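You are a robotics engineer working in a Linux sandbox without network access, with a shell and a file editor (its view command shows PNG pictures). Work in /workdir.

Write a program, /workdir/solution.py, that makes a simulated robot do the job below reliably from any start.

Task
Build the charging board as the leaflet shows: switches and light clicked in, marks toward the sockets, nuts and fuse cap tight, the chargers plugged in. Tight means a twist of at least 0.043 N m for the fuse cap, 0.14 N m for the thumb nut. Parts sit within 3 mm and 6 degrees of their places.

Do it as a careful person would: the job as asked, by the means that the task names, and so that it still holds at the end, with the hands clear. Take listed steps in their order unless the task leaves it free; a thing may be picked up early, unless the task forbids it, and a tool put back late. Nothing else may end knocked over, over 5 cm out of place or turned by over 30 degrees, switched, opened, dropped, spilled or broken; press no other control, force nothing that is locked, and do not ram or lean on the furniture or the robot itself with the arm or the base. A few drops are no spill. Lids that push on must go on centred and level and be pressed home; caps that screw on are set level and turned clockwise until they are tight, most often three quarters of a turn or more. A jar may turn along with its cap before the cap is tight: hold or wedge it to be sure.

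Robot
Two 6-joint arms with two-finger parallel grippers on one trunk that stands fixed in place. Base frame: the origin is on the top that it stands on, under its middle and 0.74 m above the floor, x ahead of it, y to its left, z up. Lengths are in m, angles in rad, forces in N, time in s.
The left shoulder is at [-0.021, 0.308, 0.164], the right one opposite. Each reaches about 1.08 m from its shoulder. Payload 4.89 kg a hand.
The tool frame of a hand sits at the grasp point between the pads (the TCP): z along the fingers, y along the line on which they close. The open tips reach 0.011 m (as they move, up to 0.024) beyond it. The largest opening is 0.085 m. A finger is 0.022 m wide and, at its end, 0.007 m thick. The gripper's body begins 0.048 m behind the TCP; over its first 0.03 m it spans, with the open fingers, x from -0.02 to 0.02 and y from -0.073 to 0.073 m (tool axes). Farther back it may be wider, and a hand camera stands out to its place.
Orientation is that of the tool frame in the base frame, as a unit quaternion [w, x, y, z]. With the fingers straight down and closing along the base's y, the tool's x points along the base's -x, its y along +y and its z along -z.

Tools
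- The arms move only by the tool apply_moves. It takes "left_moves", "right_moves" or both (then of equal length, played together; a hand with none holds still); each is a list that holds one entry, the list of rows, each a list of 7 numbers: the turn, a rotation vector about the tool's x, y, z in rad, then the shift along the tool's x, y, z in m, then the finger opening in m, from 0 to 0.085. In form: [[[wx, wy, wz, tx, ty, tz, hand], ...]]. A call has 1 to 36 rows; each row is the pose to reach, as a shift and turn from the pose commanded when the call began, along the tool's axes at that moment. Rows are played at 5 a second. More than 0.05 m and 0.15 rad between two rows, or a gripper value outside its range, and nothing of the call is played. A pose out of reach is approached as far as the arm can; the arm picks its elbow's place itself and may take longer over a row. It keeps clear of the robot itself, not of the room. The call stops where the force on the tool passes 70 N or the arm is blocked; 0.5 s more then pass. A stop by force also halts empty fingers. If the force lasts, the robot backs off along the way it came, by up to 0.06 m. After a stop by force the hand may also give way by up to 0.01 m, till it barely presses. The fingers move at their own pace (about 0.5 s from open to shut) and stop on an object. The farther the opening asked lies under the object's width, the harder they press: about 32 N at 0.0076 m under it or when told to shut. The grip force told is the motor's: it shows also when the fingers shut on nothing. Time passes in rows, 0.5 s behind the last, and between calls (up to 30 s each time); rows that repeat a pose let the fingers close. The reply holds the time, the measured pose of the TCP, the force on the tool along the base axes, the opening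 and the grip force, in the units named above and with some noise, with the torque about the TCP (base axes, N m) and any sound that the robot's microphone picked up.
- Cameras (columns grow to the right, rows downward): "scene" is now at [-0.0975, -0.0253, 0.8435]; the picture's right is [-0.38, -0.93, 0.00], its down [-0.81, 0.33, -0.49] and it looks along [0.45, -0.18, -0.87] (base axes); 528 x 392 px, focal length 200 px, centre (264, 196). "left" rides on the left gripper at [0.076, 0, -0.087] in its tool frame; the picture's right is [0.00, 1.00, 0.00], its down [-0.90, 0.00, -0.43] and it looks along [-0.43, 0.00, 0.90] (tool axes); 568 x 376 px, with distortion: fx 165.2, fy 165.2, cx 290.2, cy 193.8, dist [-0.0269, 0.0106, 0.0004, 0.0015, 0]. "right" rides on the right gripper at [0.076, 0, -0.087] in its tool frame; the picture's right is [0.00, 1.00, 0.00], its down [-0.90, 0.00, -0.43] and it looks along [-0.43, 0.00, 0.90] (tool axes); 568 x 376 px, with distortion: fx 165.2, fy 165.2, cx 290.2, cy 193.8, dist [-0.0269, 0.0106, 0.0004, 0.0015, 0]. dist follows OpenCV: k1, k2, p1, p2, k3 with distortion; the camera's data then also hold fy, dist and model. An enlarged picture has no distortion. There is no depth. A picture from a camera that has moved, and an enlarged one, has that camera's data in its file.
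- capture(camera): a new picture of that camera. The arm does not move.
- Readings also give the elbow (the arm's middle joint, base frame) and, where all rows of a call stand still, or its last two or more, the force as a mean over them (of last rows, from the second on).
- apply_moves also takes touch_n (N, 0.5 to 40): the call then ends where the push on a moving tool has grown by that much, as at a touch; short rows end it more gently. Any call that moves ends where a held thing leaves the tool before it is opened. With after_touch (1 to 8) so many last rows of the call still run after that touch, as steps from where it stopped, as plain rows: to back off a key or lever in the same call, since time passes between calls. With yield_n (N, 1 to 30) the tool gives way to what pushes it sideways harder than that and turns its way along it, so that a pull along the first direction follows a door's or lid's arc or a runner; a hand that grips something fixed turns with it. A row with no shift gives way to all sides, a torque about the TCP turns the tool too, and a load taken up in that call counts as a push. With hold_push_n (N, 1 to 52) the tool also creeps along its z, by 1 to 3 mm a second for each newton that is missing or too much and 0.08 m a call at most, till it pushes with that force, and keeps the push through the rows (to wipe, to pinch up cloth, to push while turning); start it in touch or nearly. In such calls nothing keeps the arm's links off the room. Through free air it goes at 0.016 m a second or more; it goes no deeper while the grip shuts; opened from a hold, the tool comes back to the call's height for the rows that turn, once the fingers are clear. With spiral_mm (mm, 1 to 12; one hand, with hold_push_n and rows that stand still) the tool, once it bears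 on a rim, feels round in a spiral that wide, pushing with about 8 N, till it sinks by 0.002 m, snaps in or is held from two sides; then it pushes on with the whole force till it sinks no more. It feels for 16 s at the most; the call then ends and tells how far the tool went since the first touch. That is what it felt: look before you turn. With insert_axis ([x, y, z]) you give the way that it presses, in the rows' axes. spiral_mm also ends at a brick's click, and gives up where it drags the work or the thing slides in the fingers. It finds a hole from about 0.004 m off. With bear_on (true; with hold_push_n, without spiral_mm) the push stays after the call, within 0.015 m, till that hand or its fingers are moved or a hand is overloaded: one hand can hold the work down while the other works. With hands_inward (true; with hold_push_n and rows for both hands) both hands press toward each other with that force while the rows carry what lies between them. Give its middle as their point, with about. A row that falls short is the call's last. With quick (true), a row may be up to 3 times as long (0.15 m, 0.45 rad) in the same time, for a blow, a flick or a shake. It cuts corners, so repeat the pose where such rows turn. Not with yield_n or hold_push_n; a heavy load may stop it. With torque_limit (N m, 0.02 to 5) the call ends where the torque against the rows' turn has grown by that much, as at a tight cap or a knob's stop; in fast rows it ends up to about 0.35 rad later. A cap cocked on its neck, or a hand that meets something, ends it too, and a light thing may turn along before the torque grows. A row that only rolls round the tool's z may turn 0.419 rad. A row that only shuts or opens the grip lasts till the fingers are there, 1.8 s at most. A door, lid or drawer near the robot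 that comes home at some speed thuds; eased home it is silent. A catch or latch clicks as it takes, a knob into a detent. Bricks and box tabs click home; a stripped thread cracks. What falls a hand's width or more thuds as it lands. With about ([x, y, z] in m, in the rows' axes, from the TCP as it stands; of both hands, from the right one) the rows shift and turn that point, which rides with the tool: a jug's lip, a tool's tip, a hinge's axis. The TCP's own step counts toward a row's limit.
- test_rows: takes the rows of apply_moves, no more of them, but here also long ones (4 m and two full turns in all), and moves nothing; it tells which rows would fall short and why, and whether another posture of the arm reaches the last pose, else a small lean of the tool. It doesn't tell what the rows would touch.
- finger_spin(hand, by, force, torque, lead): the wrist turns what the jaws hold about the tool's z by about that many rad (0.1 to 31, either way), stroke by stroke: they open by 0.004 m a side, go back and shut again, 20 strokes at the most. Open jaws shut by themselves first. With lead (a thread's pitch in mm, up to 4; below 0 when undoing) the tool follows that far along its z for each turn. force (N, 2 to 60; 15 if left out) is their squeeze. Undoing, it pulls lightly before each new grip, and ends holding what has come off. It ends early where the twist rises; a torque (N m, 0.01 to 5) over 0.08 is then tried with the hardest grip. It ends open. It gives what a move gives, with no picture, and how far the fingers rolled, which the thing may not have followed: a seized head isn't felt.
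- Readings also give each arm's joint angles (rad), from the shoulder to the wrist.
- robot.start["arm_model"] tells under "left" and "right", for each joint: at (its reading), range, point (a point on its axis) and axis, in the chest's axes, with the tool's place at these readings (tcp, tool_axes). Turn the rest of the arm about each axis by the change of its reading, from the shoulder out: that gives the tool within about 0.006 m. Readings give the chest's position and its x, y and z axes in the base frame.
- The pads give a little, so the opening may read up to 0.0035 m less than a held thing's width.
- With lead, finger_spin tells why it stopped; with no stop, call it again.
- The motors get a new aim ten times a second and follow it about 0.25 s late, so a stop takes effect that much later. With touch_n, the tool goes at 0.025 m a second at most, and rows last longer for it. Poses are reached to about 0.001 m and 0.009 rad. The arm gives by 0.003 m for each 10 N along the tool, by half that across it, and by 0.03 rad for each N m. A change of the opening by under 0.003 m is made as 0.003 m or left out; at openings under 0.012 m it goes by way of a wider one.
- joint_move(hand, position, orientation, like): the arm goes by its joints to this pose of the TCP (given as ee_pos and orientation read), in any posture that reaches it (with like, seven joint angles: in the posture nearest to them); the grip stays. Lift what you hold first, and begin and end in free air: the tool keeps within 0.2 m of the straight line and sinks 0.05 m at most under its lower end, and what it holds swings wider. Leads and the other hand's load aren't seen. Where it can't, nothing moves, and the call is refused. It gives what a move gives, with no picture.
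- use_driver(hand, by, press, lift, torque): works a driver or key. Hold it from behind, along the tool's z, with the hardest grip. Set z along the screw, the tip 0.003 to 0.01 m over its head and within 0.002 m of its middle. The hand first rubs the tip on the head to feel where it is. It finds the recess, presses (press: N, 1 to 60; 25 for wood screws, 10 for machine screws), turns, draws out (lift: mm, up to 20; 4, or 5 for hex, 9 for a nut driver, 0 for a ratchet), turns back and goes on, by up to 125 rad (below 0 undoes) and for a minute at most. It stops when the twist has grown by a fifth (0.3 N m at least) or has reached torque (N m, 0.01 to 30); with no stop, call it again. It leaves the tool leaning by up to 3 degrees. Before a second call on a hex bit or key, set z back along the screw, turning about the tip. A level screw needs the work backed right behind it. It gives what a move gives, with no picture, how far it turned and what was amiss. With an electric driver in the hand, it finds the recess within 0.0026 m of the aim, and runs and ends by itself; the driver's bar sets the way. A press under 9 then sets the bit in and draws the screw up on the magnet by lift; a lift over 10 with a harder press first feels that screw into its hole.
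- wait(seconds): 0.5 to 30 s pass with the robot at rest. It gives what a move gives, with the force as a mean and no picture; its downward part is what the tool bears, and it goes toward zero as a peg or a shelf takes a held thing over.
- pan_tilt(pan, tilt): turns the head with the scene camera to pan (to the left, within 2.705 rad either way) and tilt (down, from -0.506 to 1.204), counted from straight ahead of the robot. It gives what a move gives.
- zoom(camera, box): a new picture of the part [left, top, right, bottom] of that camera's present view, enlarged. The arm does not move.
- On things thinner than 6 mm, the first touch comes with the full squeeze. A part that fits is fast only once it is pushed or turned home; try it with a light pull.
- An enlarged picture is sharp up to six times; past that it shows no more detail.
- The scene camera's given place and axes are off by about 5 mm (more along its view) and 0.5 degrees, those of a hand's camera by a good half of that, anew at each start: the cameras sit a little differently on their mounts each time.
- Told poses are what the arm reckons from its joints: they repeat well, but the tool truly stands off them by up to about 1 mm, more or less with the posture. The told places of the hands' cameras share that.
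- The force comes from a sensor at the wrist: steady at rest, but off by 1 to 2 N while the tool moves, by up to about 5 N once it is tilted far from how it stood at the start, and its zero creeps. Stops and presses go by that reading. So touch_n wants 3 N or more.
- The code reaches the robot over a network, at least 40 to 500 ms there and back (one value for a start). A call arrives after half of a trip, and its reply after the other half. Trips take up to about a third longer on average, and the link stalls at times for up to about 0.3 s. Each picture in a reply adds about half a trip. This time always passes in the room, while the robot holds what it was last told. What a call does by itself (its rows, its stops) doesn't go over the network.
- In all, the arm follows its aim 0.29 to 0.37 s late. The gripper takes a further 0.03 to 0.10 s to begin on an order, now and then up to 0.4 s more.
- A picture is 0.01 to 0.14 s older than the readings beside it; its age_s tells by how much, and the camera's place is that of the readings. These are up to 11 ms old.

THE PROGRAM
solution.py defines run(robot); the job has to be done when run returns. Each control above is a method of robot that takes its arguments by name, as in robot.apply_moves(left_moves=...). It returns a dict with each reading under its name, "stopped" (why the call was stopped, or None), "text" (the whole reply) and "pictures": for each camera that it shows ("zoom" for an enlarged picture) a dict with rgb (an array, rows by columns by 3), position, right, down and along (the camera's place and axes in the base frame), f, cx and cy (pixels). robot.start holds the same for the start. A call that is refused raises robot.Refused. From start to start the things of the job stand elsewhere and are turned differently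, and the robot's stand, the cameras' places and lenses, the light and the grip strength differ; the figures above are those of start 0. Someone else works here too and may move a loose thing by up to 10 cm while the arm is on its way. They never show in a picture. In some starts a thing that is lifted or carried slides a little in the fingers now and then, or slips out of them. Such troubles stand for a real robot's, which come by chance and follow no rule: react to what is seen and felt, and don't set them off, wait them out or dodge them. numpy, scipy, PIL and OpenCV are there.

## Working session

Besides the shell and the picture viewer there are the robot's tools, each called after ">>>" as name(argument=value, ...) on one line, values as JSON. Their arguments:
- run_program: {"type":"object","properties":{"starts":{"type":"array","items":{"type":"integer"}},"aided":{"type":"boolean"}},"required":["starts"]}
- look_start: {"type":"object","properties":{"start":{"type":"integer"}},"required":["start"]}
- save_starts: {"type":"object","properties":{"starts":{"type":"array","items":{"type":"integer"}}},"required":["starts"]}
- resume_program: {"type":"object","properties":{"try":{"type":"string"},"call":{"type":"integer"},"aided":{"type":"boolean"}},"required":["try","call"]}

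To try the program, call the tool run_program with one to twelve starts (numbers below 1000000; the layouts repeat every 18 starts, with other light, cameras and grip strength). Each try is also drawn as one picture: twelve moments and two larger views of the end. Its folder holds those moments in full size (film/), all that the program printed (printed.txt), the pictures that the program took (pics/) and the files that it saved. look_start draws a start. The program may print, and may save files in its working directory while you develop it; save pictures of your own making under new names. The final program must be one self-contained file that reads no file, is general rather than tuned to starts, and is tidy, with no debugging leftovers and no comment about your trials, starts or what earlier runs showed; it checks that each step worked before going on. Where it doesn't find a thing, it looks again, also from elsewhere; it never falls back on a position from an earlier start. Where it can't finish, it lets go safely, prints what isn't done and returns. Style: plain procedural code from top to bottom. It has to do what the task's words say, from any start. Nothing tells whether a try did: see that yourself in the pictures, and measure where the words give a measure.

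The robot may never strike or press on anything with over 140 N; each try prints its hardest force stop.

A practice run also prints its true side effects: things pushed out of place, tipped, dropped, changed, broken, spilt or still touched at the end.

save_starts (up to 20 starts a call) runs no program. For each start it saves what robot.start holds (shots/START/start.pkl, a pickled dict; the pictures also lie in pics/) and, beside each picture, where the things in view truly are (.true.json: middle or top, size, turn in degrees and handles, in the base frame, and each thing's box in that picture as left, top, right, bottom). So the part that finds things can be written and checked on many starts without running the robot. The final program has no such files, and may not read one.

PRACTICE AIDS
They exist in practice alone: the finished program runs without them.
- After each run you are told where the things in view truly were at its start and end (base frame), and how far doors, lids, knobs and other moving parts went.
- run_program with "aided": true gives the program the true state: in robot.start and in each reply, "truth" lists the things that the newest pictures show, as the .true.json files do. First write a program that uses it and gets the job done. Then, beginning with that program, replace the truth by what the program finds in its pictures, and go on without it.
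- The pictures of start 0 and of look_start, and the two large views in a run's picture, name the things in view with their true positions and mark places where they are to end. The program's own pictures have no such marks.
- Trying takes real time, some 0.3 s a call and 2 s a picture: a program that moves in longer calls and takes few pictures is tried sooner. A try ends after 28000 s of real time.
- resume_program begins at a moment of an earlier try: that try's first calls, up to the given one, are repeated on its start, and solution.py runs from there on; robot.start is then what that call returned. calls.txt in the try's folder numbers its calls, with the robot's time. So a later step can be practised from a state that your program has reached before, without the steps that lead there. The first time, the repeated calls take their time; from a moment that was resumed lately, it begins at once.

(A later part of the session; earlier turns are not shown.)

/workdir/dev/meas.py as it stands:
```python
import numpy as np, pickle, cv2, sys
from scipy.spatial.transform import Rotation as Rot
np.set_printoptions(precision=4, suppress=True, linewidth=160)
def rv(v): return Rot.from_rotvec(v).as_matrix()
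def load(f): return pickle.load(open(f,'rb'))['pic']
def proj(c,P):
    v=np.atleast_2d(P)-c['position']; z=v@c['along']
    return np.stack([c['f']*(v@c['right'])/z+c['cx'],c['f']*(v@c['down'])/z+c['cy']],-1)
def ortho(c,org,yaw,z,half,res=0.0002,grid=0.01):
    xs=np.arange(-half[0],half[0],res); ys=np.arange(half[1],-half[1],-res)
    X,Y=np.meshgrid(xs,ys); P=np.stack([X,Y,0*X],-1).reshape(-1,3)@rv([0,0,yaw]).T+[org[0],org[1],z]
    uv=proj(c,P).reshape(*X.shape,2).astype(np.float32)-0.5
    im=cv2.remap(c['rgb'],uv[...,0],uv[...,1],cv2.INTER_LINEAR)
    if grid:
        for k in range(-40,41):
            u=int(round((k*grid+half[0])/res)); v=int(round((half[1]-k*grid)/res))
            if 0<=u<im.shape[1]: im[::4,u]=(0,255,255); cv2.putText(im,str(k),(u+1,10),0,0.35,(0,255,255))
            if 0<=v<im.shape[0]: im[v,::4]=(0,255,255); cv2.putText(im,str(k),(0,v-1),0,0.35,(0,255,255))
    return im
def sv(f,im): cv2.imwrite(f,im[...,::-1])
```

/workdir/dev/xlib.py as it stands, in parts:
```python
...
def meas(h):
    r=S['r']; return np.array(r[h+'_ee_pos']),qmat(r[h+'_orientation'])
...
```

View /workdir/tmp/a.png

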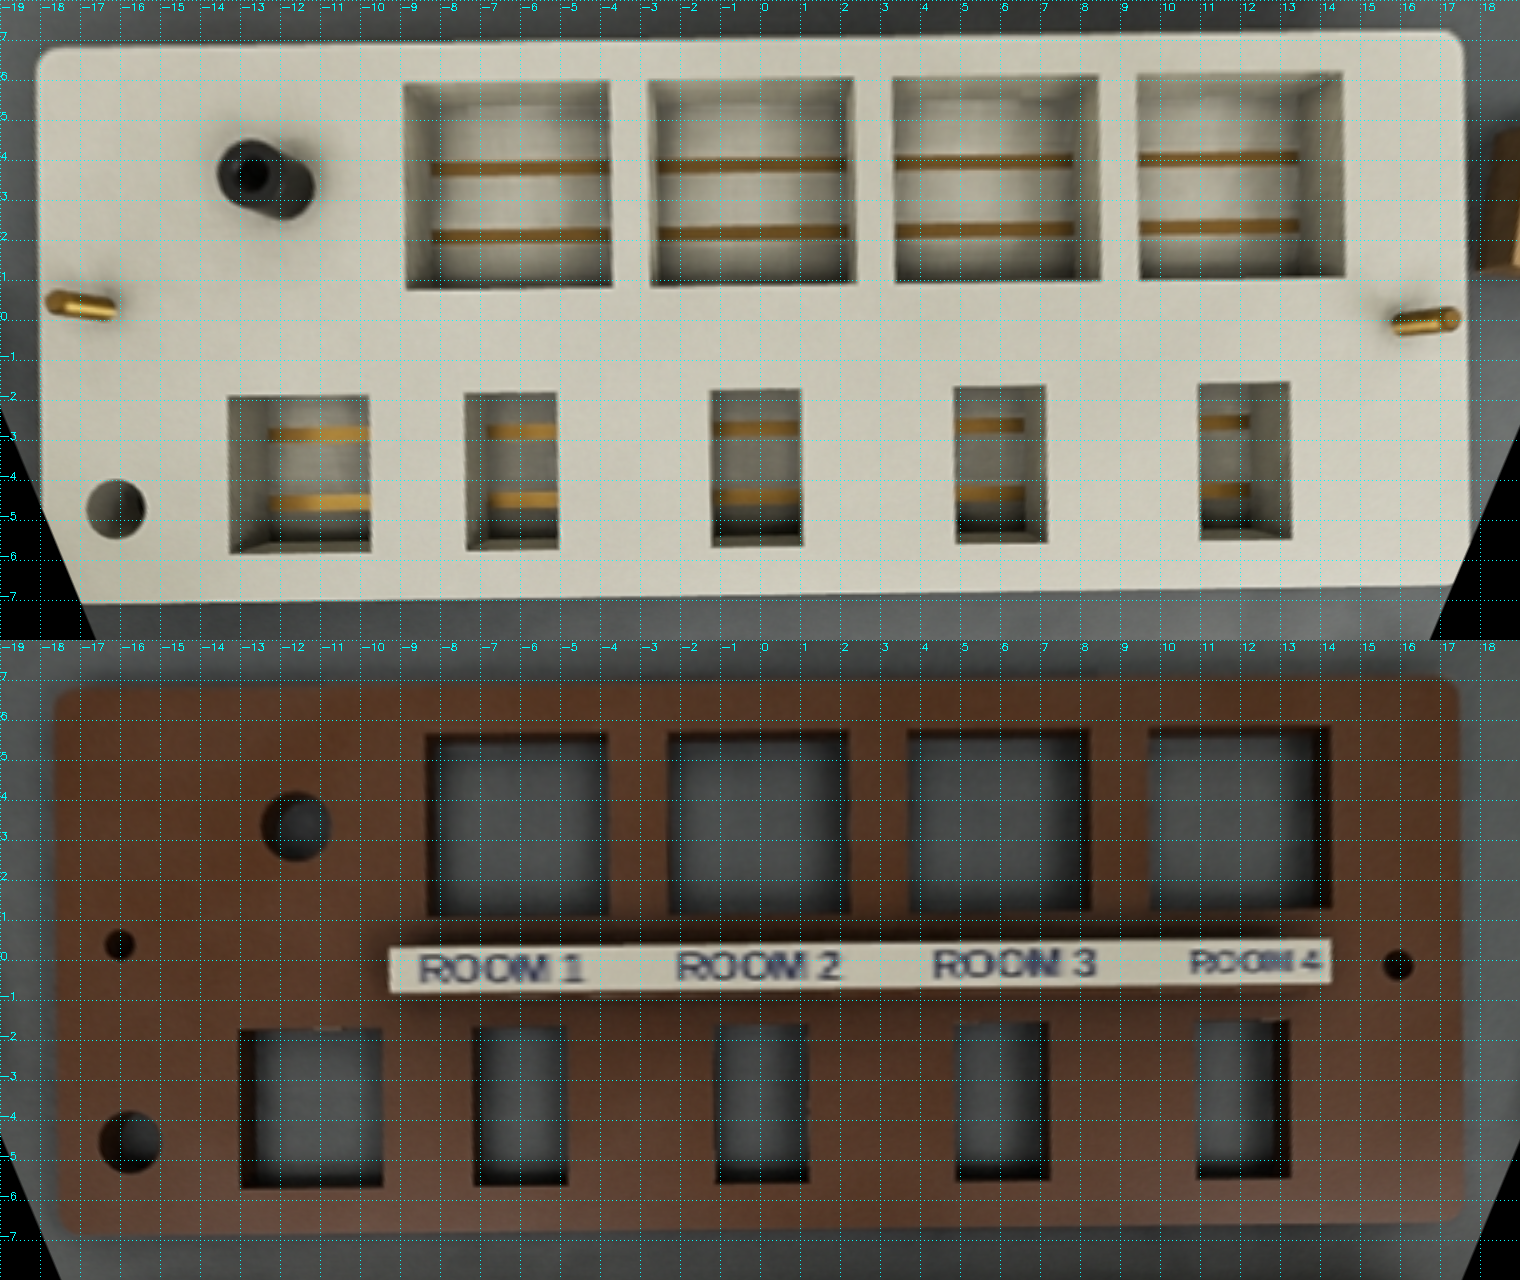

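```bash
cd /workdir; cat > dev/v0.py <<'E'
import cv2
import numpy as np
from scipy.spatial import ConvexHull
from scipy.spatial.transform import Rotation

PI = np.pi
EX, EY, EZ = np.eye(3)
MM = 0.001


# ---------------------------------------------------------------- poses

def turn(vector):
    """Rotation matrix of a rotation vector."""
    return cv2.Rodrigues(np.asarray(vector, float))[0]


def turn_vector(matrix):
    return Rotation.from_matrix(matrix[:3, :3]).as_rotvec()


def pose(place=(0, 0, 0), rotation=None):
    T = np.eye(4)
    T[:3, 3] = place
    if rotation is not None:
        T[:3, :3] = rotation
    return T


def shift(x, y, z):
    return pose((x, y, z))


def spin(axis, angle):
    return pose(rotation=turn(axis * angle))


def inverse(T):
    return pose(-T[:3, :3].T @ T[:3, 3], T[:3, :3].T)


def carry(T, points):
    return np.asarray(points) @ T[:3, :3].T + T[:3, 3]


def nudged(T, change):
    """T shifted by change[:3] and turned about its own origin by change[3:], in the outer axes."""
    return pose(T[:3, 3] + change[:3], turn(change[3:]) @ T[:3, :3])


def apart(A, B):
    """Distance and angle between two poses."""
    cosine = (np.trace(A[:3, :3].T @ B[:3, :3]) - 1) / 2
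    return np.linalg.norm(A[:3, 3] - B[:3, 3]), np.arccos(np.clip(cosine, -1, 1))


# ---------------------------------------------------------------- shapes of the things (mm)

def block(x, y, width, depth, z0, z1, corner=0.0, edge=0.0):
    """Corner points of a box, with its upright edges (corner) or all its edges (edge) rounded."""
    radius = max(corner, edge)
    arc = np.linspace(0, PI / 2, 5 if radius > 1.5 else 3 if radius else 1)
    points = []
    for lean in arc if edge else [0.0]:
        r = radius - edge * (1 - np.cos(lean))
        inset = edge * (1 - np.sin(lean))
        for sx, sy, z in ((sx, sy, z) for sx in (-1, 1) for sy in (-1, 1) for z in (z0 + inset, z1 - inset)):
            points += [(x + sx * (width / 2 - radius + r * np.cos(a)), y + sy * (depth / 2 - radius + r * np.sin(a)), z)
                       for a in arc]
    return np.array(points) * MM


def drum(x, y, *rings):
    """Points of an upright body of revolution; each ring is (diameter, height)."""
    angles = np.arange(24) * PI / 12
    return np.array([(x + d / 2 * np.cos(a), y + d / 2 * np.sin(a), z) for d, z in rings for a in angles]) * MM


def shape(solids, spacing=1.5):
    """A model made of convex solids (points, colour): their faces, and samples along their edges."""
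    model = {"planes": [], "colours": [], "points": [], "bounds": []}
    samples = []
    for points, colour in solids:
        hull = ConvexHull(points)
        normals = hull.equations[:, :3]
        model["planes"].append(hull.equations[np.unique(hull.equations.round(5), axis=0, return_index=True)[1]])
        model["colours"].append(colour)
        model["points"].append(points[hull.vertices])
        middle = (points.min(0) + points.max(0)) / 2
        model["bounds"].append((middle, np.linalg.norm(points - middle, axis=1).max()))
        for i, neighbours in enumerate(hull.neighbors):
            for k, j in enumerate(neighbours):
                bend = normals[i] @ normals[j]
                if j < i or bend > 0.9999:
                    continue
                a, b = points[np.delete(hull.simplices[i], k)]
                length = np.linalg.norm(b - a)
                count = int(length / (spacing * MM) + 0.7)
                samples += [(*(a + (b - a) * (n + 0.5) / count), *((b - a) / length), *normals[i], *normals[j], bend < 0.75)
                            for n in range(count)]
    model["edges"] = np.array(samples)
    return model


# ---------------------------------------------------------------- matching models to pictures

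def project(picture, points):
    """Pixel places (array indices) of points given in the picture's outer frame."""
    v = (points - picture["T"][:3, 3]) @ picture["T"][:3, :3]
    return v[..., :2] / np.maximum(v[..., 2:], 1e-3) * picture["f"] + picture["centre"]


def first_hit(model, eye, targets):
    """For rays from eye through targets (model frame): where each first meets a solid, as a fraction, and which."""
    rays = targets - eye
    reach = np.linalg.norm(rays, axis=1)
    nearest = np.full(len(rays), np.inf)
    which = np.full(len(rays), -1)
    for index, (planes, (middle, radius)) in enumerate(zip(model["planes"], model["bounds"])):
        towards = middle - eye
        near = np.flatnonzero(towards @ towards - (rays @ towards / reach) ** 2 < radius ** 2)
        if not len(near):
            continue
        slope = rays[near] @ planes[:, :3].T
        slope[slope == 0] = 1e-12
        t = -(planes[:, :3] @ eye + planes[:, 3]) / slope
        enter = np.where(slope < 0, t, -np.inf).max(1)
        leave = np.where(slope > 0, t, np.inf).min(1)
        hit = (enter < leave) & (enter > 0) & (enter < nearest[near])
        nearest[near[hit]] = enter[hit]
        which[near[hit]] = index
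    return nearest, which


def visible_edges(picture, model, T, blockers=(), most=500):
    """The model's edge samples in view: points, tangents, and the colour step expected across each."""
    eye = carry(inverse(T), picture["T"][:3, 3])
    edges = model["edges"]
    rays = edges[:, :3] - eye
    front = [np.sum(rays * edges[:, k:k + 3], axis=1) < 0 for k in (6, 9)]
    edges = edges[(front[0] != front[1]) | (front[0] & (edges[:, 12] > 0))]
    pixels = project(picture, carry(T, edges[:, :3]))
    size = np.array(picture["rgb"].shape[1::-1])
    edges = edges[np.all((pixels > 4) & (pixels < size - 5), axis=1)]
    edges = edges[np.linspace(0, len(edges) - 1, min(most, len(edges))).astype(int)]
    points, tangents = edges[:, :3], edges[:, 3:6]
    across = np.cross(points - eye, tangents)
    reach = np.linalg.norm(points - eye, axis=1)
    lengths = np.linalg.norm(across, axis=1)
    across *= (np.maximum(0.4 * MM, 0.8 * reach / picture["f"]) / np.maximum(lengths, 1e-9))[:, None]
    probes = np.vstack([points, points + across, points - across])
    depth, which = (a.reshape(3, -1) for a in first_hit(model, eye, probes))
    keep = ((1 - depth[0]) * reach < 0.6 * MM) & (lengths > 0.25 * reach)
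    for other, place in blockers:
        local = inverse(place) @ T
        wide = np.vstack([points, points + 3 * across, points - 3 * across])
        keep &= first_hit(other, carry(local, eye), carry(local, wide))[0].reshape(3, -1).min(0) > 1
    colours = np.array(model["colours"] + [picture["ground"]], float)
    step = np.sqrt(colours[which[1]]) - np.sqrt(colours[which[2]])
    return points[keep], tangents[keep], step[keep]


def edge_pixels(picture, T, points, tangents):
    """Where edge samples fall in the picture, and the unit normals of their edges there."""
    pixels = project(picture, carry(T, points))
    along = project(picture, carry(T, points + 1e-4 * tangents)) - pixels
    along /= np.maximum(np.linalg.norm(along, axis=1, keepdims=True), 1e-9)
    return pixels, np.stack([-along[:, 1], along[:, 0]], axis=1)


def edge_strength(change, step):
    """How well measured colour changes (..., sample, 3) answer to the expected steps."""
    size = np.linalg.norm(step, axis=-1)
    signed = np.sum(change * step / np.maximum(size, 1e-6)[:, None], axis=-1)
    plain = np.linalg.norm(change, axis=-1)
    return np.where(size > 1.5, np.maximum(signed, 0.3 * plain), 0.6 * plain)


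def find_edges(picture, pixels, normals, step, reach):
    """Offset along each normal to the best edge within reach pixels, and that edge's strength."""
    offsets = np.arange(-reach - 1, reach + 1.01, 0.5)
    spots = (pixels + offsets[:, None, None] * normals).astype(np.float32)
    profile = cv2.remap(picture["root"], spots[..., 0], spots[..., 1], cv2.INTER_LINEAR, borderMode=cv2.BORDER_REPLICATE)
    strength = edge_strength(profile[2:] - profile[:-2], step)
    offsets = offsets[1:-1]
    peak = (strength[1:-1] >= strength[:-2]) & (strength[1:-1] > strength[2:])
    merit = np.sqrt(strength[1:-1]) * peak * np.exp(-(offsets[1:-1, None] / reach) ** 2)
    best, n = merit.argmax(0) + 1, np.arange(len(pixels))
    a, b, c = strength[best - 1, n], strength[best, n], strength[best + 1, n]
    fine = np.clip(0.25 * (a - c) / np.minimum(a - 2 * b + c, -1e-9), -0.25, 0.25)
    return offsets[best] + fine, b * (merit.max(0) > 0)


def prepare(raw, T):
    rgb = raw["rgb"]
    root = cv2.GaussianBlur(np.sqrt(rgb.astype(np.float32)), (0, 0), 0.9)
    return {"rgb": rgb, "root": root, "T": T, "f": raw["f"], "centre": np.array([raw["cx"], raw["cy"]]) - 0.5,
            "ground": (85, 90, 93)}
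E
cat > dev/meas2.py <<'E'
exec(open('/workdir/dev/v0.py').read())
import pickle
np.set_printoptions(precision=4, suppress=True, linewidth=170)
WHITE=(205,205,198); BLACK=(28,28,30); SHADE=(110,110,100); BRASS=(150,110,35); RED=(150,28,28); ORANGE=(200,90,25); BROWN=(95,55,38); WOOD=(155,115,70); DARK=(45,45,45)
def loadp(f):
    c=pickle.load(open(f,'rb'))['pic']
    T=pose(c['position'],Rotation.from_matrix(np.stack([c['right'],c['down'],c['along']],1)).as_matrix())
    p=prepare(c,T); p['T0']=T; p['f0']=p['f']; return p
def withcal(p,cal):
    q=dict(p); q['T']=p['T0']@pose(cal[:3],turn(cal[3:6]))
    if len(cal)>6: q['f']=p['f0']*(1+cal[6])
    return q
def draw(p,model,T,blockers=(),scale=1):
    P,Tn,st=visible_edges(p,model,T,blockers,most=1500); uv=project(p,carry(T,P))
    im=cv2.resize(p['rgb'],None,fx=scale,fy=scale,interpolation=cv2.INTER_CUBIC)
    for (u,v),s in zip(uv,st):
        cv2.circle(im,(int(round((u+.5)*scale-.5)),int(round((v+.5)*scale-.5))),1 if scale>1 else 0,(0,255,0) if np.linalg.norm(s)>1.5 else (255,0,255),-1)
    return im
def sv(f,im): cv2.imwrite(f,im[...,::-1])
def tile(ims,n):
    ims=list(ims)+[0*ims[0]]*(-len(ims)%n)
    return np.vstack([np.hstack(ims[i:i+n]) for i in range(0,len(ims),n)])
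def bundle(objs,cals,free_cal=True,reaches=(14,10,7,5,4,3,2,2,2),jitter=0.0003):
    """objs: list of dict(build, prm{name:val}, free[names], T, pics[(pic,calname)], sig(6)); cals: {name:vec}"""
    for reach in reaches:
        cols={}; 
        def col(k,s):
            if k not in cols: cols[k]=(len(cols),s)
            return cols[k][0]
        blocks=[]
        for oi,o in enumerate(objs):
            sol=o['build'](**o['prm']); m=shape(sol,o.get('sp',1.5)); o['m']=m
            pert={}
            for k in o['free']:
                pert[k]=[a[0]-b[0] for a,b in zip(o['build'](**{**o['prm'],k:o['prm'][k]+0.01}),sol)]
            allp=np.vstack([s[0] for s in sol])
            for pi,(p0,cn) in enumerate(o['pics']):
                j=p0.setdefault('j',np.zeros(3))
                def cam(c,j): 
                    q=withcal(p0,c); q['T']=shift(*j)@q['T']; return q
                p=cam(cals[cn],j); T=o['T']
                P,Tn,st=visible_edges(p,m,T,most=900)
                if len(P)<5: continue
                uv,n=edge_pixels(p,T,P,Tn); d,s=find_edges(p,uv,n,st,reach)
                w=np.minimum(s/0.35,1)*(s>0.06)/(1+(d/(0.25*reach))**2)**2
                J={}
                f=lambda p,T,P:np.sum((project(p,carry(T,P))-uv)*n,1)
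                for k in range(6):
                    e=np.eye(6)[k]*1e-6
                    J[col(('T',oi,k),o['sig'][k])]=f(p,nudged(T,e),P)/1e-6
                if free_cal:
                    for k in range(len(cals[cn])):
                        J[col(('c',cn,k),[.003,.003,.003,.006,.006,.006,.01][k])]=f(cam(cals[cn]+np.eye(len(cals[cn]))[k]*1e-6,j),T,P)/1e-6
                for k in range(3):
                    J[col(('j',id(p0),k),jitter)]=f(cam(cals[cn],j+np.eye(3)[k]*1e-6),T,P)/1e-6
                    JJ[id(p0)]=p0
                if pert:
                    # interpolate vertex displacement along each sample's edge
                    D=allp[None]-P[:,None]; t=np.einsum('nmk,nk->nm',D,Tn); off=np.linalg.norm(D-t[...,None]*Tn[:,None],axis=2)
                    on=off<1e-7
                    ia=np.where(on&(t>0),t,9).argmin(1); ib=np.where(on&(t<0),-t,9).argmin(1); ar=np.arange(len(P))
                    ta,tb=t[ar,ia],-t[ar,ib]
                    for k in pert:
                        dp=np.vstack(pert[k]); dd=(dp[ia]*tb[:,None]+dp[ib]*ta[:,None])/(ta+tb)[:,None]
                        J[col(('p',oi,k),3.0)]=f(p,T,P+dd)/0.01
                blocks.append((J,d,w,oi))
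        N=len(cols); H=np.zeros((N,N)); g=np.zeros(N)
        for J,d,w,oi in blocks:
            idx=list(J); A=np.stack([J[i] for i in idx],1); H[np.ix_(idx,idx)]+=A.T@(A*w[:,None])/4; g[idx]+=A.T@(w*d)/4
        for k,(i,s) in cols.items():
            H[i,i]+=1/s**2
            if k[0]=='j': g[i]-=JJ[k[1]]['j'][k[2]]/s**2
            if k[0]=='c': g[i]-=cals[k[1]][k[2]]/s**2
        x=np.linalg.solve(H,g); sd=np.sqrt(np.diag(np.linalg.inv(H)))
        for oi,o in enumerate(objs):
            o['T']=nudged(o['T'],np.array([x[cols[('T',oi,k)][0]] for k in range(6)])); o['sd']={}
        for k,(i,s) in cols.items():
            if k[0]=='c': cals[k[1]][k[2]]+=x[i]
            if k[0]=='p': objs[k[1]]['prm'][k[2]]+=x[i]; objs[k[1]]['sd'][k[2]]=sd[i]
            if k[0]=='j': JJ[k[1]]['j'][k[2]]+=x[i]
    for oi,o in enumerate(objs):
        d=np.concatenate([b[1] for b in blocks if b[3]==oi]); 
        print(o['build'].__name__,'pos',o['T'][:3,3],'yaw %.2f'%np.degrees(np.arctan2(o['T'][1,1],o['T'][0,1])-PI/2),'med|d| %.2f'%np.median(abs(d)),' '.join('%s=%.2f%s'%(k,o['prm'][k],'?' if o['sd'].get(k,9)>0.25 else '') for k in o['free']))
    print(cals)
JJ={}
def show(o,cals,idx=None,scale=1):
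    out=[]
    for p0,cn in (o['pics'] if idx is None else [o['pics'][i] for i in idx]):
        q=withcal(p0,cals[cn]); q['T']=shift(*p0.get('j',np.zeros(3)))@q['T']
        out.append(draw(q,shape(o['build'](**o['prm']),o.get('sp',1.5)),o['T'],scale=scale))
    return out
FLAT=[.01,.01,1e-6,1e-6,1e-6,.1]
E
cat > tmp/t.py <<'E'
exec(open('dev/meas2.py').read())
D='runs/006_start3/'
def base(L,W,H,sw,sy,x0,pitch,kw,kd,ky,mw,mx,px,py,pd,hx,hy,hd,hh,hi,ax,ay,bx,by,sd,sh):
    e=0.02
    s=[(block(0,0,L,W,0,H,corner=6),WHITE)]
    for i in range(4):
        s+=[(block(x0+pitch*i,sy,sw,sw,H,H+e),SHADE),(block(x0+pitch*i,ky,kw,kd,H,H+e),SHADE)]
    s+=[(block(mx,ky,mw,kd,H,H+e),SHADE),(drum(px,py,(pd,H),(pd,H+e)),SHADE),(drum(hx,hy,(hd,H),(hd,hh)),BLACK),(drum(hx,hy,(hi,hh),(hi,hh+e)),(2,2,2))]
    s+=[(drum(x,y,(sd,H),(sd,sh-1),(sd-2,sh)),BRASS) for x,y in((ax,ay),(bx,by))]
    return s
prm=dict(L=350,W=136,H=34,sw=50.6,sy=34,x0=-60,pitch=60,kw=22.6,kd=38.6,ky=-36,mw=34.6,mx=-112,px=-158,py=-44,pd=14.6,hx=-115,hy=34,hd=16,hh=50,hi=8,ax=-160,ay=5,bx=159,by=-2,sd=6,sh=52)
o=dict(build=base,prm=prm,free=[],T=pose([0.371,-0.3525,0],turn(EZ*np.radians(-42.5))),pics=[(loadp(D+f'b{k:02d}.pkl'),'r') for k in range(12)],sig=FLAT,sp=2)
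cals={'r':np.zeros(7)}
bundle([o],cals,reaches=(20,14,10,7))
o['free']=[k for k in prm if k not in('L',)]
bundle([o],cals,reaches=(10,7,5,4,3,2,2,2))
print([p['j']*1000 for p,_ in o['pics']])
sv('tmp/a.png',tile(show(o,cals,[1,3,5,9,10,11]),3))
pickle.dump((cals,prm,o['T']),open('tmp/base.pkl','wb'))
E
time python3 tmp/t.py
```

```text
base pos [ 0.3703 -0.3526  0.    ] yaw -42.21 med|d| 0.39 
{'r': array([ 0.0004,  0.    ,  0.0041,  0.0063, -0.0011, -0.0008, -0.0109])}
base pos [ 0.3709 -0.352   0.    ] yaw -42.21 med|d| 0.09 W=136.21 H=37.35? sw=50.74 sy=33.00 x0=-59.92 pitch=59.95 kw=22.74 kd=38.72 ky=-37.00 mw=34.76 mx=-111.88 px=-156.93 py=-44.96 pd=14.60 hx=-114.89 hy=32.96 hd=15.75 hh=50.37? hi=7.39? ax=-159.09? ay=3.98 bx=159.09? by=-4.02 sd=5.75 sh=55.15?
{'r': array([ 0.0003,  0.0006,  0.0003,  0.0026, -0.0011, -0.0005, -0.0072])}
[array([ 0.0943, -0.1249, -0.1212]), array([ 0.1436, -0.0205,  0.0567]), array([ 0.1415,  0.0074, -0.0498]), array([ 0.0604, -0.0072, -0.0111]), array([-0.0163, -0.0889, -0.1338]), array([-0.1645,  0.0442,  0.0051]), array([-0.0687, -0.027 ,  0.0202]), array([-0.0464, -0.0742,  0.0215]), array([-0.0764,  0.0924, -0.0509]), array([-0.0719,  0.1162,  0.0325]), array([-0.0271,  0.092 ,  0.0684]), array([ 0.0314, -0.0096,  0.1606])]
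real	0m3.628s
user	0m4.276s
sys	0m0.296s
```

View /workdir/tmp/a.png

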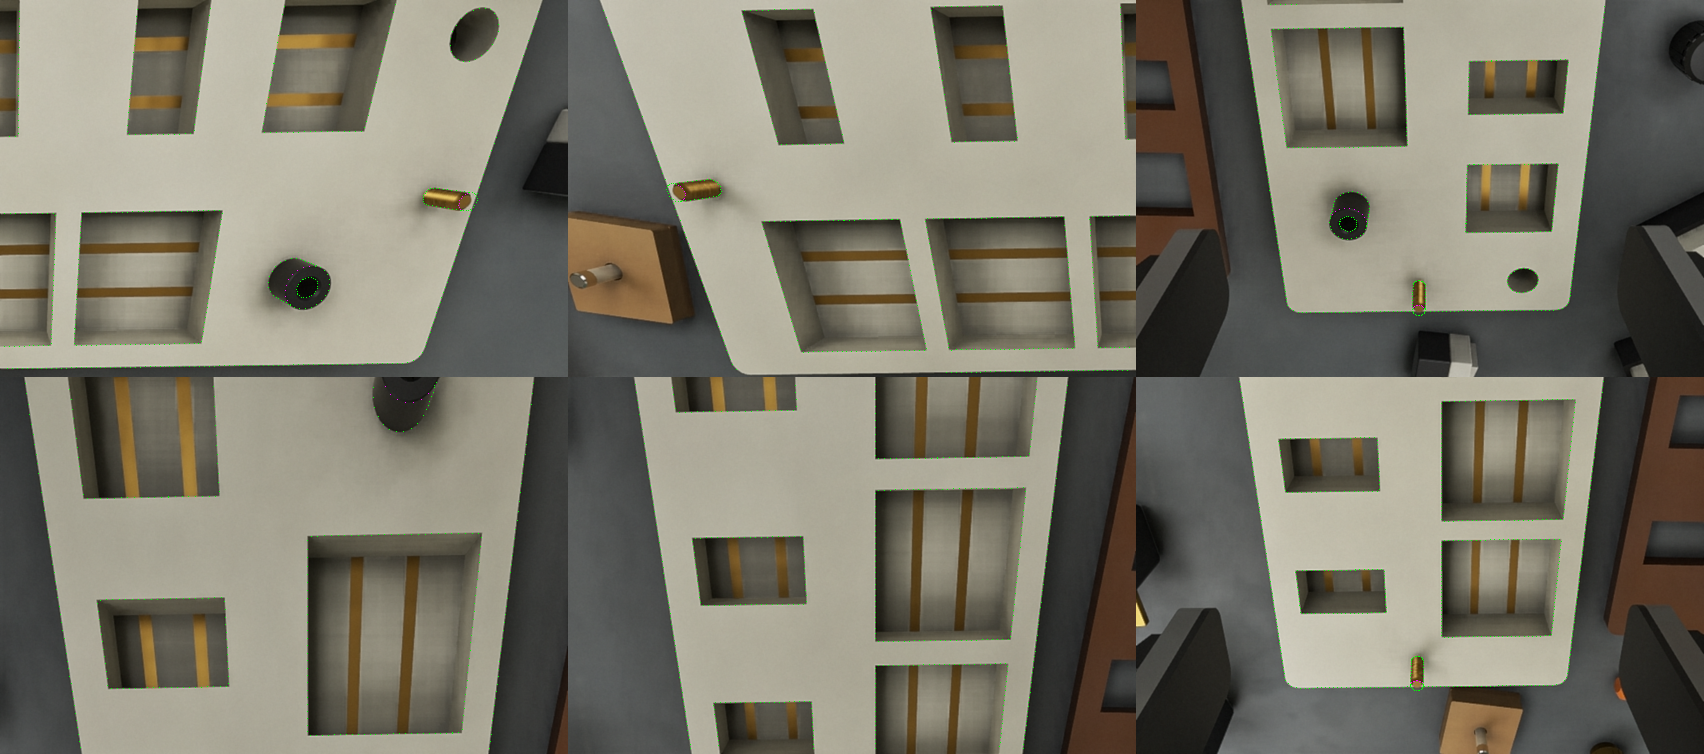

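```bash
cd /workdir; cat > tmp/t.py <<'E'
exec(open('dev/meas2.py').read())
D='runs/006_start3/'
e=0.02
def base():
    H=34
    s=[(block(0,0,350,136,0,H,corner=6),WHITE)]
    for i in range(4):
        s+=[(block(-60+60*i,33,50.8,50.8,H,H+e),SHADE),(block(-60+60*i,-37,22.8,38.8,H,H+e),SHADE)]
    s+=[(block(-112,-37,34.8,38.8,H,H+e),SHADE),(drum(-157,-45,(14.7,H),(14.7,H+e)),SHADE),(drum(-115,33,(16,H),(16,47)),BLACK)]
    return s
def cover(L,W,H,sw,sy,kw,kd,ky,mw,mx,px,py,pd,hx,hy,hd,ax,ay,bx,by,sd,b0,b1,bw,byy,bh,x0,pitch):
    s=[(block(0,0,L,W,0,H,corner=6),BROWN)]
    K=(30,22,18)
    for i in range(4):
        s+=[(block(x0+pitch*i,sy,sw,sw,H,H+e),K),(block(x0+pitch*i,ky,kw,kd,H,H+e),K)]
    s+=[(block(mx,ky,mw,kd,H,H+e),K),(drum(px,py,(pd,H),(pd,H+e)),K),(drum(hx,hy,(hd,H),(hd,H+e)),K)]
    s+=[(drum(x,y,(sd,H),(sd,H+e)),K) for x,y in((ax,ay),(bx,by))]
    s+=[(block((b0+b1)/2,byy,b1-b0,bw,bh-e,bh),WHITE)]
    return s
def pilot(d,D,h1,h2,h3,dt,c): return [(drum(0,0,(d-2*c,0),(d,c),(d,h1)),BLACK),(drum(0,0,(D,h1),(D,h2),(dt,h3)),ORANGE)]
def nut(d,D,h1,h2,hole): return [(drum(0,0,(d,0),(d,h1)),(60,45,15)),(drum(0,0,(D,h1),(D,h2)),BRASS),(drum(0,0,(hole,h2),(hole,h2+e)),(30,20,5))]
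def fuse(w,h,d,top): return [(block(0,0,w,w,0,h,corner=1.2),WOOD),(drum(0,0,(d,h),(d,top)),(120,110,100))]
def charger(w,dp,h,r,ey,ew,el,lx,ly,lw,ll,lt,uy): 
    return [(block(0,0,w,dp,0,h,edge=r),C[0]),(block(0,ey,4,ew,-el,0),BRASS),(block(lx,ly,lw,lt,-ll,0),BRASS),(block(-lx,ly,lw,lt,-ll,0),BRASS),(block(0,uy,12,5,h,h+e),BLACK)]
def chw(**k): C[0]=WHITE; return charger(**k)
def chb(**k): C[0]=BLACK; return charger(**k)
C=[0]
def trough(L,gap,wall,h,fl): return [(block(0,sg*(gap+wall)/2,L,wall,0,h,edge=0.9),WOOD) for sg in(-1,1)]+[(block(0,0,L,gap,0,fl),(90,62,35))]
def lying(x,y,z,yaw,zc): return pose([x,y,z],turn(EZ*np.radians(yaw))@turn(-EY*PI/2))@shift(0,0,-zc)
def up(x,y,yaw): return pose([x,y,0],turn(EZ*np.radians(yaw)))
def O(b,prm,T,names,c='r',sig=FLAT,sp=1.0): return dict(build=b,prm=prm,free=[],T=T,pics=[(loadp(D+n+'.pkl'),c) for n in names],sig=sig,sp=sp)
ob=O(base,{},up(.3709,-.352,-42.21),[f'b{k:02d}' for k in range(12)],sp=2)
cals={'r':np.array([0.0003,0.0006,0.0036,0.0026,-0.0011,-0.0005,-0.0072])}
bundle([ob],cals)
ch=dict(w=42,dp=46,h=34,r=3.5,ey=11.1,ew=8,el=22,lx=11.1,ly=-11.1,lw=6.35,ll=18,lt=4,uy=-7)
Z=[.01,.01,.002,1e-6,1e-6,.1]
objs=[O(cover,dict(L=350,W=136,H=6,sw=46,sy=33,kw=23.5,kd=39.5,ky=-37,mw=35.5,mx=-112,px=-157,py=-45,pd=15.5,hx=-115,hy=33,hd=17.5,ax=-159,ay=4,bx=159,by=-4,sd=7.5,b0=-85,b1=135,bw=11,byy=-3,bh=21,x0=-60,pitch=60),up(.4815,-.225,-44.7),['c0','c1','c2'],sp=2),
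O(pilot,dict(d=13.8,D=14,h1=24,h2=32,h3=35,dt=7,c=1),lying(.606,-.403,.007,32,.0175),['pilot0','pilot1','pilot2'],sig=[.01,.01,1e-6,1e-6,1e-6,.1]),
O(nut,dict(d=16,D=21,h1=5,h2=17,hole=7.5),up(.635,-.451,0),['nut0','nut1','nut2']),
O(fuse,dict(w=40,h=12,d=6,top=29),up(.56,-.487,-52),['fuse0','fuse1','fuse2']),
O(chw,dict(ch),lying(.532,-.71,.021,60,.006),['ch10','ch11','ch12'],sig=Z),
O(chb,dict(ch),lying(.355,-.547,.021,-38,.006),['ch20','ch21','ch22'],sig=Z),
]
sv('tmp/b.png',ortho0:=tile([cv2.resize(x,None,fx=1,fy=1) for o in objs for x in show(o,cals,[0])],3))
bundle(objs,cals,False,reaches=(20,14,10,7),jitter=0.0002)
for o in objs: o['free']=[k for k in o['prm'] if k not in('L',)]
bundle(objs,cals,False,reaches=(14,10,7,5,4,3,2,2,2),jitter=0.0002)
sv('tmp/a.png',tile([x for o in objs for x in show(o,cals,[0,1] if o['build'] in (chw,) else [1])]+show(objs[1],cals,[0])+show(objs[-1],cals,[2]),3))
exec(open('dev/meas.py').read().replace('def sv','def sv2'))
sv('tmp/c.png',np.hstack([ortho(load(D+n+'.pkl'),[0.632,-0.565],np.radians(135+0),0.028,(0.05,0.14),0.0004) for n in ('trough0','trough1','trough2')]))
E
time python3 tmp/t.py
```

```text
base pos [ 0.3709 -0.352   0.    ] yaw -42.21 med|d| 0.13 
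{'r': array([ 0.0004, -0.0011,  0.0023,  0.0012, -0.0013, -0.0006, -0.0022])}
cover pos [ 0.4819 -0.2248 -0.    ] yaw -44.51 med|d| 0.76 
pilot pos [ 0.6204 -0.3934  0.007 ] yaw 32.64 med|d| 0.95 
nut pos [ 0.6349 -0.451  -0.    ] yaw -0.37 med|d| 1.55 
fuse pos [ 0.5599 -0.4862 -0.    ] yaw -51.71 med|d| 0.49 
chw pos [ 0.5349 -0.705   0.0181] yaw 61.09 med|d| 1.57 
chb pos [ 0.3592 -0.5506  0.0188] yaw -37.28 med|d| 1.37 
{'r': array([ 0.0004, -0.0011,  0.0023,  0.0012, -0.0013, -0.0006, -0.0022])}
cover pos [ 0.4824 -0.2242 -0.    ] yaw -44.44 med|d| 0.13 W=136.78 H=5.75 sw=45.67 sy=32.74 kw=23.83 kd=39.79 ky=-37.31 mw=35.82 mx=-111.98 px=-156.98 py=-45.28 pd=15.75 hx=-114.96 hy=32.78 hd=17.73? ax=-159.05 ay=3.77 bx=159.05 by=-4.25 sd=7.58 b0=-86.25? b1=133.02? bw=10.36 byy=-4.87? bh=20.05? x0=-59.98 pitch=59.99
pilot pos [ 0.6203 -0.3935  0.007 ] yaw 32.53 med|d| 0.54 d=13.50 D=13.65 h1=23.73 h2=31.77 h3=35.35 dt=7.65? c=1.03
nut pos [ 0.6351 -0.4511 -0.    ] yaw 2.31 med|d| 1.04 d=19.49? D=22.01 h1=3.52? h2=14.59? hole=8.21
fuse pos [ 0.5599 -0.4862 -0.    ] yaw -51.73 med|d| 0.44 w=40.20 h=10.86? d=5.40 top=27.34?
chw pos [ 0.5348 -0.7048  0.0188] yaw 62.29 med|d| 0.31 w=42.41? dp=44.20 h=34.20 r=4.34 ey=11.03 ew=7.57 el=22.16 lx=11.25 ly=-11.20 lw=5.89 ll=17.32 lt=3.64 uy=-7.49
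chb pos [ 0.3591 -0.5499  0.0195] yaw -36.29 med|d| 0.35 w=41.20? dp=44.61 h=33.28 r=2.93? ey=10.28 ew=7.79 el=22.57 lx=11.10 ly=-11.71 lw=5.62 ll=17.66 lt=3.77 uy=-7.71?
{'r': array([ 0.0004, -0.0011,  0.0023,  0.0012, -0.0013, -0.0006, -0.0022])}
real	0m4.911s
user	0m7.520s
sys	0m0.190s
```

View /workdir/tmp/a.png

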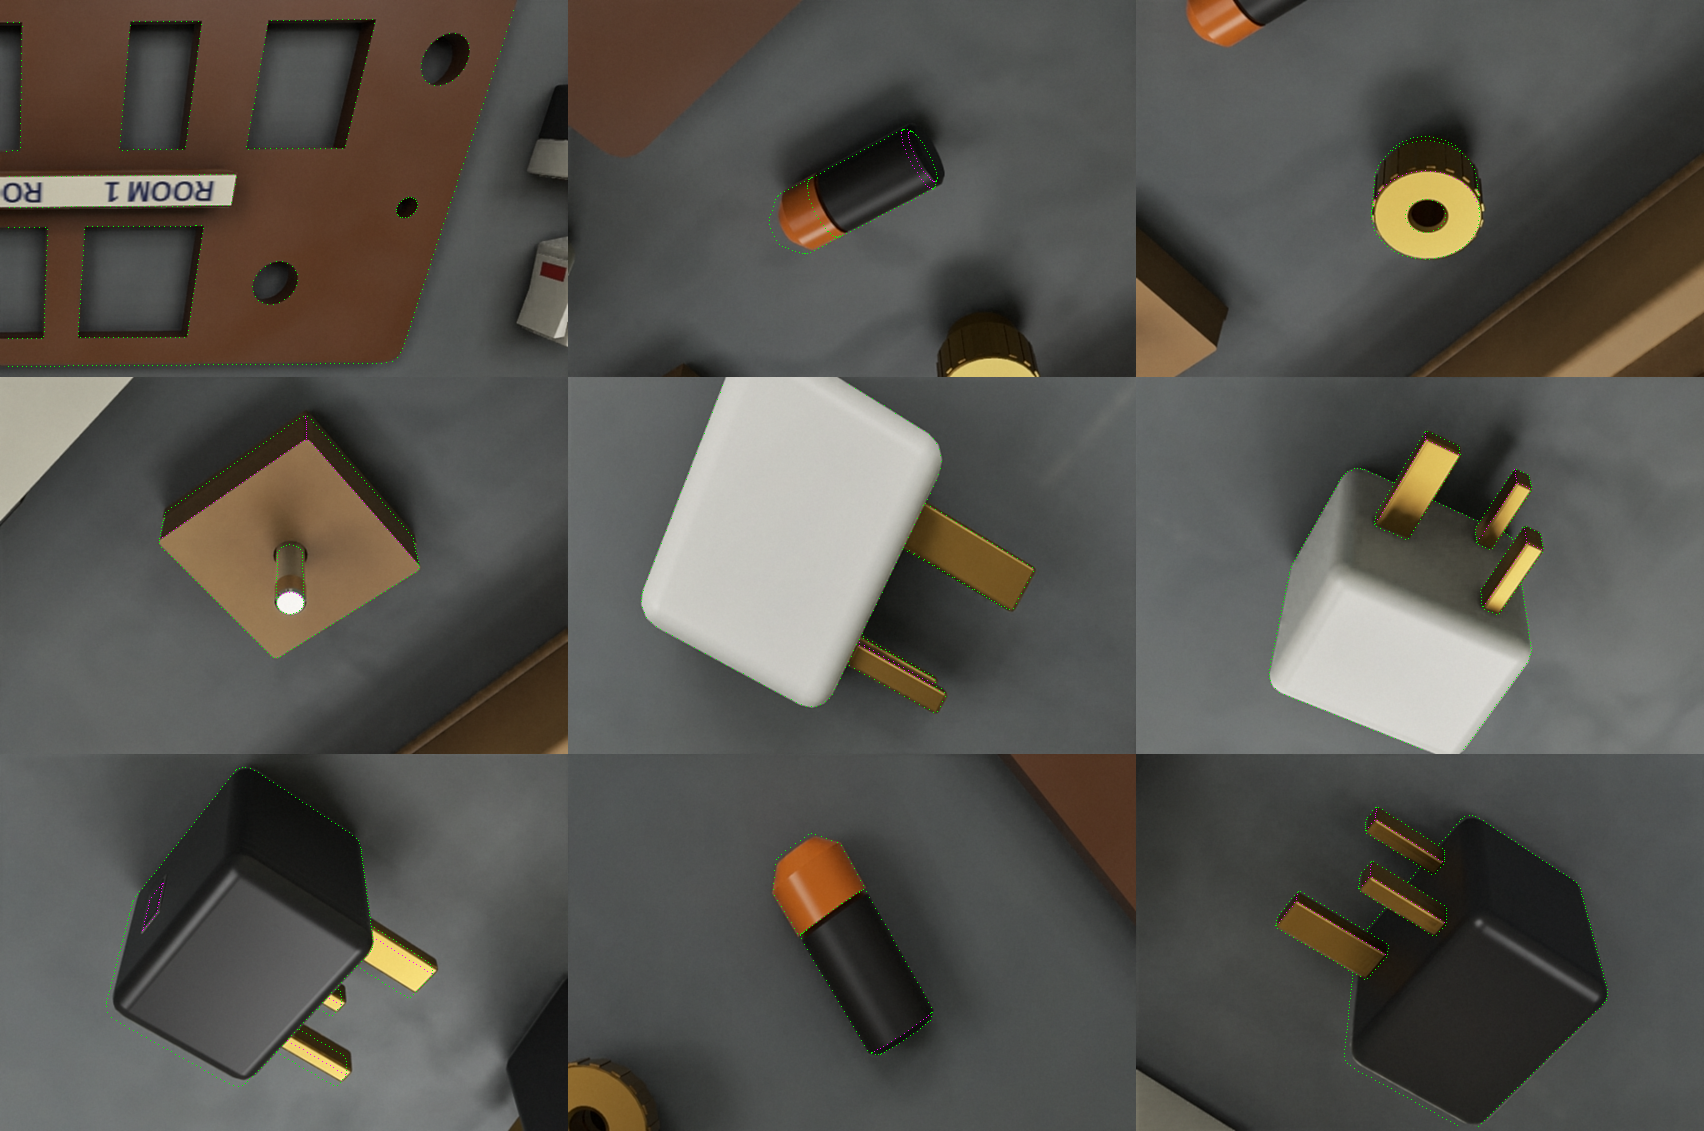

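View /workdir/tmp/c.png

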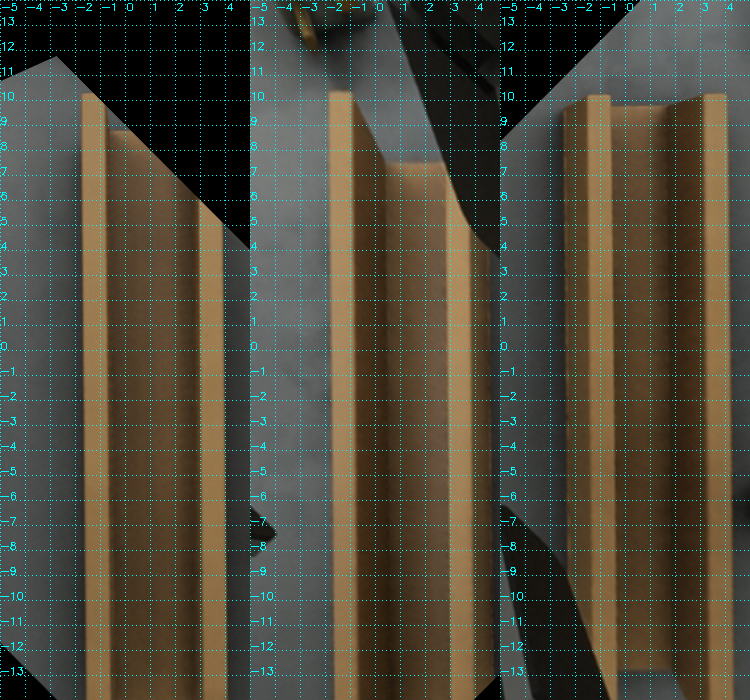

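```bash
cd /workdir; python3 - <<'E'
s=open('tmp/t.py').read()
s=s[:s.index("sv('tmp/b.png'")]
open('dev/meas3.py','w').write(s)
E
cat > tmp/t.py <<'E'
exec(open('dev/meas3.py').read())
objs[4]['sig']=objs[5]['sig']=FLAT
for o in objs[4:6]: o['prm'].update(dp=44,r=4,ew=7.8,lw=6,ll=17.5,lt=3.8)
objs[0]['prm'].update(b0=-86,b1=133,bw=10.3,byy=-4.6,sw=45.5)
objs.append(O(trough,dict(L=250,gap=36,wall=10,h=29,fl=5),up(.632+.0075,-.565+.0255,-135),['trough0','trough2']))
objs[-1]['T']=up(.632,-.565,135)@shift(0.012,-0.022,0)@spin(EZ,PI/2+0.01)
bundle([ob]+objs[:-1],cals,True,reaches=(20,20,14,14,10,7,5),jitter=0.0003)
for o in objs: o['free']=[k for k in o['prm'] if k not in('L','w','top','bh') and not (o['build'] is nut and k=='h2')]
objs[-1]['free']+=['L']
bundle([ob]+objs,cals,True,reaches=(14,14,10,10,7,5,4,3,2,2,2),jitter=0.0003)
for o in [ob]+objs: print([ (p['j']*1000).round(1).tolist() for p,_ in o['pics']])
def socket(W,hb,w,ey,ew,el,lx,ly,lw,ll): return [(block(0,0,W,W,0,hb,corner=3),BLACK),(block(0,0,w,w,hb,30,corner=2.5),WHITE)]+[(block(x,y,a,b,30,30+e),(60,60,55)) for x,y,a,b in((0,ey,ew,el),(lx,ly,lw,ll),(-lx,ly,lw,ll))]
def rocker(rw,rd,z0,za,zb,ry):
    p=block(0,ry,rw,rd,z0,z0+1); top=p[:,2]>(z0+.5)*MM; p[top,2]=np.where(p[top,1]>0,za,zb)*MM; return p
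def mark(mw,md,my,rd,za,zb):
    p=block(0,my,mw,md,0,0.1); p[:,2]+=(za+zb)/2*MM+p[:,1]*(za-zb)/rd; return p
def main(W,Dp,hb,hf,rw,rd,za,zb,ry,mw,md,my): return [(block(0,0,W,Dp,0,hb,edge=0.8),BLACK),(block(0,0,W,Dp,hb,hf,edge=0.8),WHITE),(rocker(rw,rd,hf-1,za,zb,ry),RED),(mark(mw,md,my,rd,za,zb),WHITE)]
def cap(D,h,c): return [(drum(0,0,(D,0),(D,h-c),(D-2*c,h)),BLACK)]
cals={'l':np.array([0.,0,0,0,0,0,0])}
objs=[O(socket,dict(W=50,hb=18,w=44,ey=11.1,ew=4.8,el=8.8,lx=11.1,ly=-11.1,lw=7.2,ll=4.8),up(.236,.064,53),['sock0','sock1','sock2'],'l'),
O(main,dict(W=34,Dp=38,hb=21,hf=30,rw=27,rd=31,za=31,zb=34,ry=0,mw=9,md=5,my=9),up(.102,-.009,-169),['main0','main1','main2'],'l')]
bundle(objs,cals,True,reaches=(30,30,20,20,14,14,10,7,5),jitter=0.0003)
for o in objs: o['free']=[k for k in o['prm'] if k not in('W','Dp','zb','ry')]
bundle(objs,cals,True,reaches=(14,14,10,10,7,5,4,3,2,2,2),jitter=0.0003)
sv('tmp/a.png',tile([x for o in objs for x in show(o,cals)],3))
E
time python3 tmp/t.py
```

```text
base pos [ 0.3709 -0.352   0.    ] yaw -42.21 med|d| 0.13 
{'r': array([ 0.0004, -0.0011,  0.0023,  0.0012, -0.0013, -0.0006, -0.0022])}
base pos [ 0.371  -0.3519  0.    ] yaw -42.81 med|d| 0.14 
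cover pos [ 0.4824 -0.2244  0.    ] yaw -45.05 med|d| 0.26 
pilot pos [ 0.6209 -0.3932  0.007 ] yaw 32.07 med|d| 0.57 
nut pos [ 0.6349 -0.451  -0.    ] yaw -1.11 med|d| 1.34 
fuse pos [ 0.56   -0.4861  0.    ] yaw -52.33 med|d| 0.32 
chw pos [ 0.5349 -0.7048  0.021 ] yaw 61.65 med|d| 0.41 
chb pos [ 0.3592 -0.5502  0.021 ] yaw -36.83 med|d| 0.81 
{'r': array([ 0.0007, -0.0009,  0.0014, -0.    , -0.006 ,  0.0087,  0.0001])}
base pos [ 0.371  -0.3519  0.    ] yaw -42.82 med|d| 0.14 
cover pos [ 0.4828 -0.224   0.    ] yaw -45.05 med|d| 0.13 W=136.90 H=6.11 sw=45.68 sy=32.74 kw=23.83 kd=39.80 ky=-37.34 mw=35.82 mx=-111.97 px=-156.96 py=-45.31 pd=15.75 hx=-114.97 hy=32.78 hd=17.74? ax=-159.05 ay=3.75 bx=159.06 by=-4.26 sd=7.59 b0=-86.01? b1=132.66? bw=10.33 byy=-4.99 x0=-59.98 pitch=59.99
pilot pos [ 0.6208 -0.3933  0.007 ] yaw 31.99 med|d| 0.22 d=13.52 D=13.73 h1=23.73 h2=31.80 h3=34.81 dt=7.70? c=0.95
nut pos [ 0.6351 -0.4509 -0.    ] yaw -2.88 med|d| 0.48 d=16.89? D=21.83 h1=5.85 hole=8.30
fuse pos [ 0.56  -0.486 -0.   ] yaw -52.35 med|d| 0.17 h=12.51 d=5.30
chw pos [ 0.5349 -0.7048  0.021 ] yaw 61.69 med|d| 0.23 dp=43.79 h=33.86 r=4.17 ey=11.01 ew=7.67 el=22.02 lx=11.04 ly=-11.09 lw=5.79 ll=17.19 lt=3.61 uy=-6.85
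chb pos [ 0.359  -0.5501  0.021 ] yaw -36.96 med|d| 0.33 dp=43.13 h=33.46 r=4.10 ey=10.97 ew=7.55 el=22.39 lx=11.03 ly=-10.92 lw=5.69 ll=17.50 lt=3.64 uy=-8.46?
trough pos [ 0.6397 -0.5406  0.    ] yaw -135.05 med|d| 0.17 gap=36.00 wall=10.01 h=28.55? fl=3.75? L=247.96?
{'r': array([ 0.0006, -0.001 ,  0.0015, -0.0005, -0.0058,  0.009 ,  0.0005])}
[[-0.0, -0.3, -0.3], [-0.1, -0.2, -0.2], [-0.1, -0.2, -0.2], [-0.1, -0.2, -0.2], [0.3, -0.2, -0.4], [0.2, -0.1, -0.4], [0.3, -0.1, -0.3], [0.3, -0.2, -0.3], [-0.2, 0.4, -0.3], [-0.2, 0.4, -0.3], [-0.2, 0.4, -0.3], [-0.1, 0.3, -0.3]]
[[-0.0, -0.1, 0.1], [0.0, 0.0, -0.0], [0.0, 0.0, -0.0]]
[[-0.2, -0.0, -0.0], [0.1, -0.4, 0.3], [0.1, 0.4, 0.3]]
[[-0.2, -0.0, 0.0], [0.1, -0.5, 0.3], [0.1, 0.5, 0.4]]
[[-0.2, 0.1, 0.2], [0.0, -0.3, 0.3], [0.2, 0.2, 0.2]]
[[-0.3, 0.0, -0.1], [0.1, -0.6, 0.5], [0.1, 0.5, 0.4]]
[[-0.1, 0.2, 0.1], [0.1, -0.7, 0.4], [0.0, 0.6, 0.5]]
[[-0.1, 0.1, -0.0], [0.1, -0.1, 0.0]]
socket pos [ 0.2358  0.0639 -0.    ] yaw 53.03 med|d| 0.41 
main pos [ 0.102  -0.0093  0.    ] yaw -168.84 med|d| 0.96 
{'l': array([ 0.0001,  0.0038,  0.0024,  0.0052,  0.0006,  0.0013, -0.0105])}
socket pos [ 0.2358  0.064  -0.    ] yaw 53.06 med|d| 0.15 hb=17.64 w=44.16 ey=11.12 ew=4.65 el=8.66 lx=11.12 ly=-11.11 lw=6.98 ll=4.67
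main pos [ 0.102  -0.0091  0.    ] yaw -168.73 med|d| 0.33 hb=18.17 hf=30.01 rw=29.72 rd=29.76 za=31.12 mw=10.17 md=5.64 my=9.70
{'l': array([ 0.0002,  0.0031,  0.001 ,  0.0021, -0.0003,  0.0009, -0.0048])}
real	0m9.799s
user	0m13.938s
sys	0m0.192s
```

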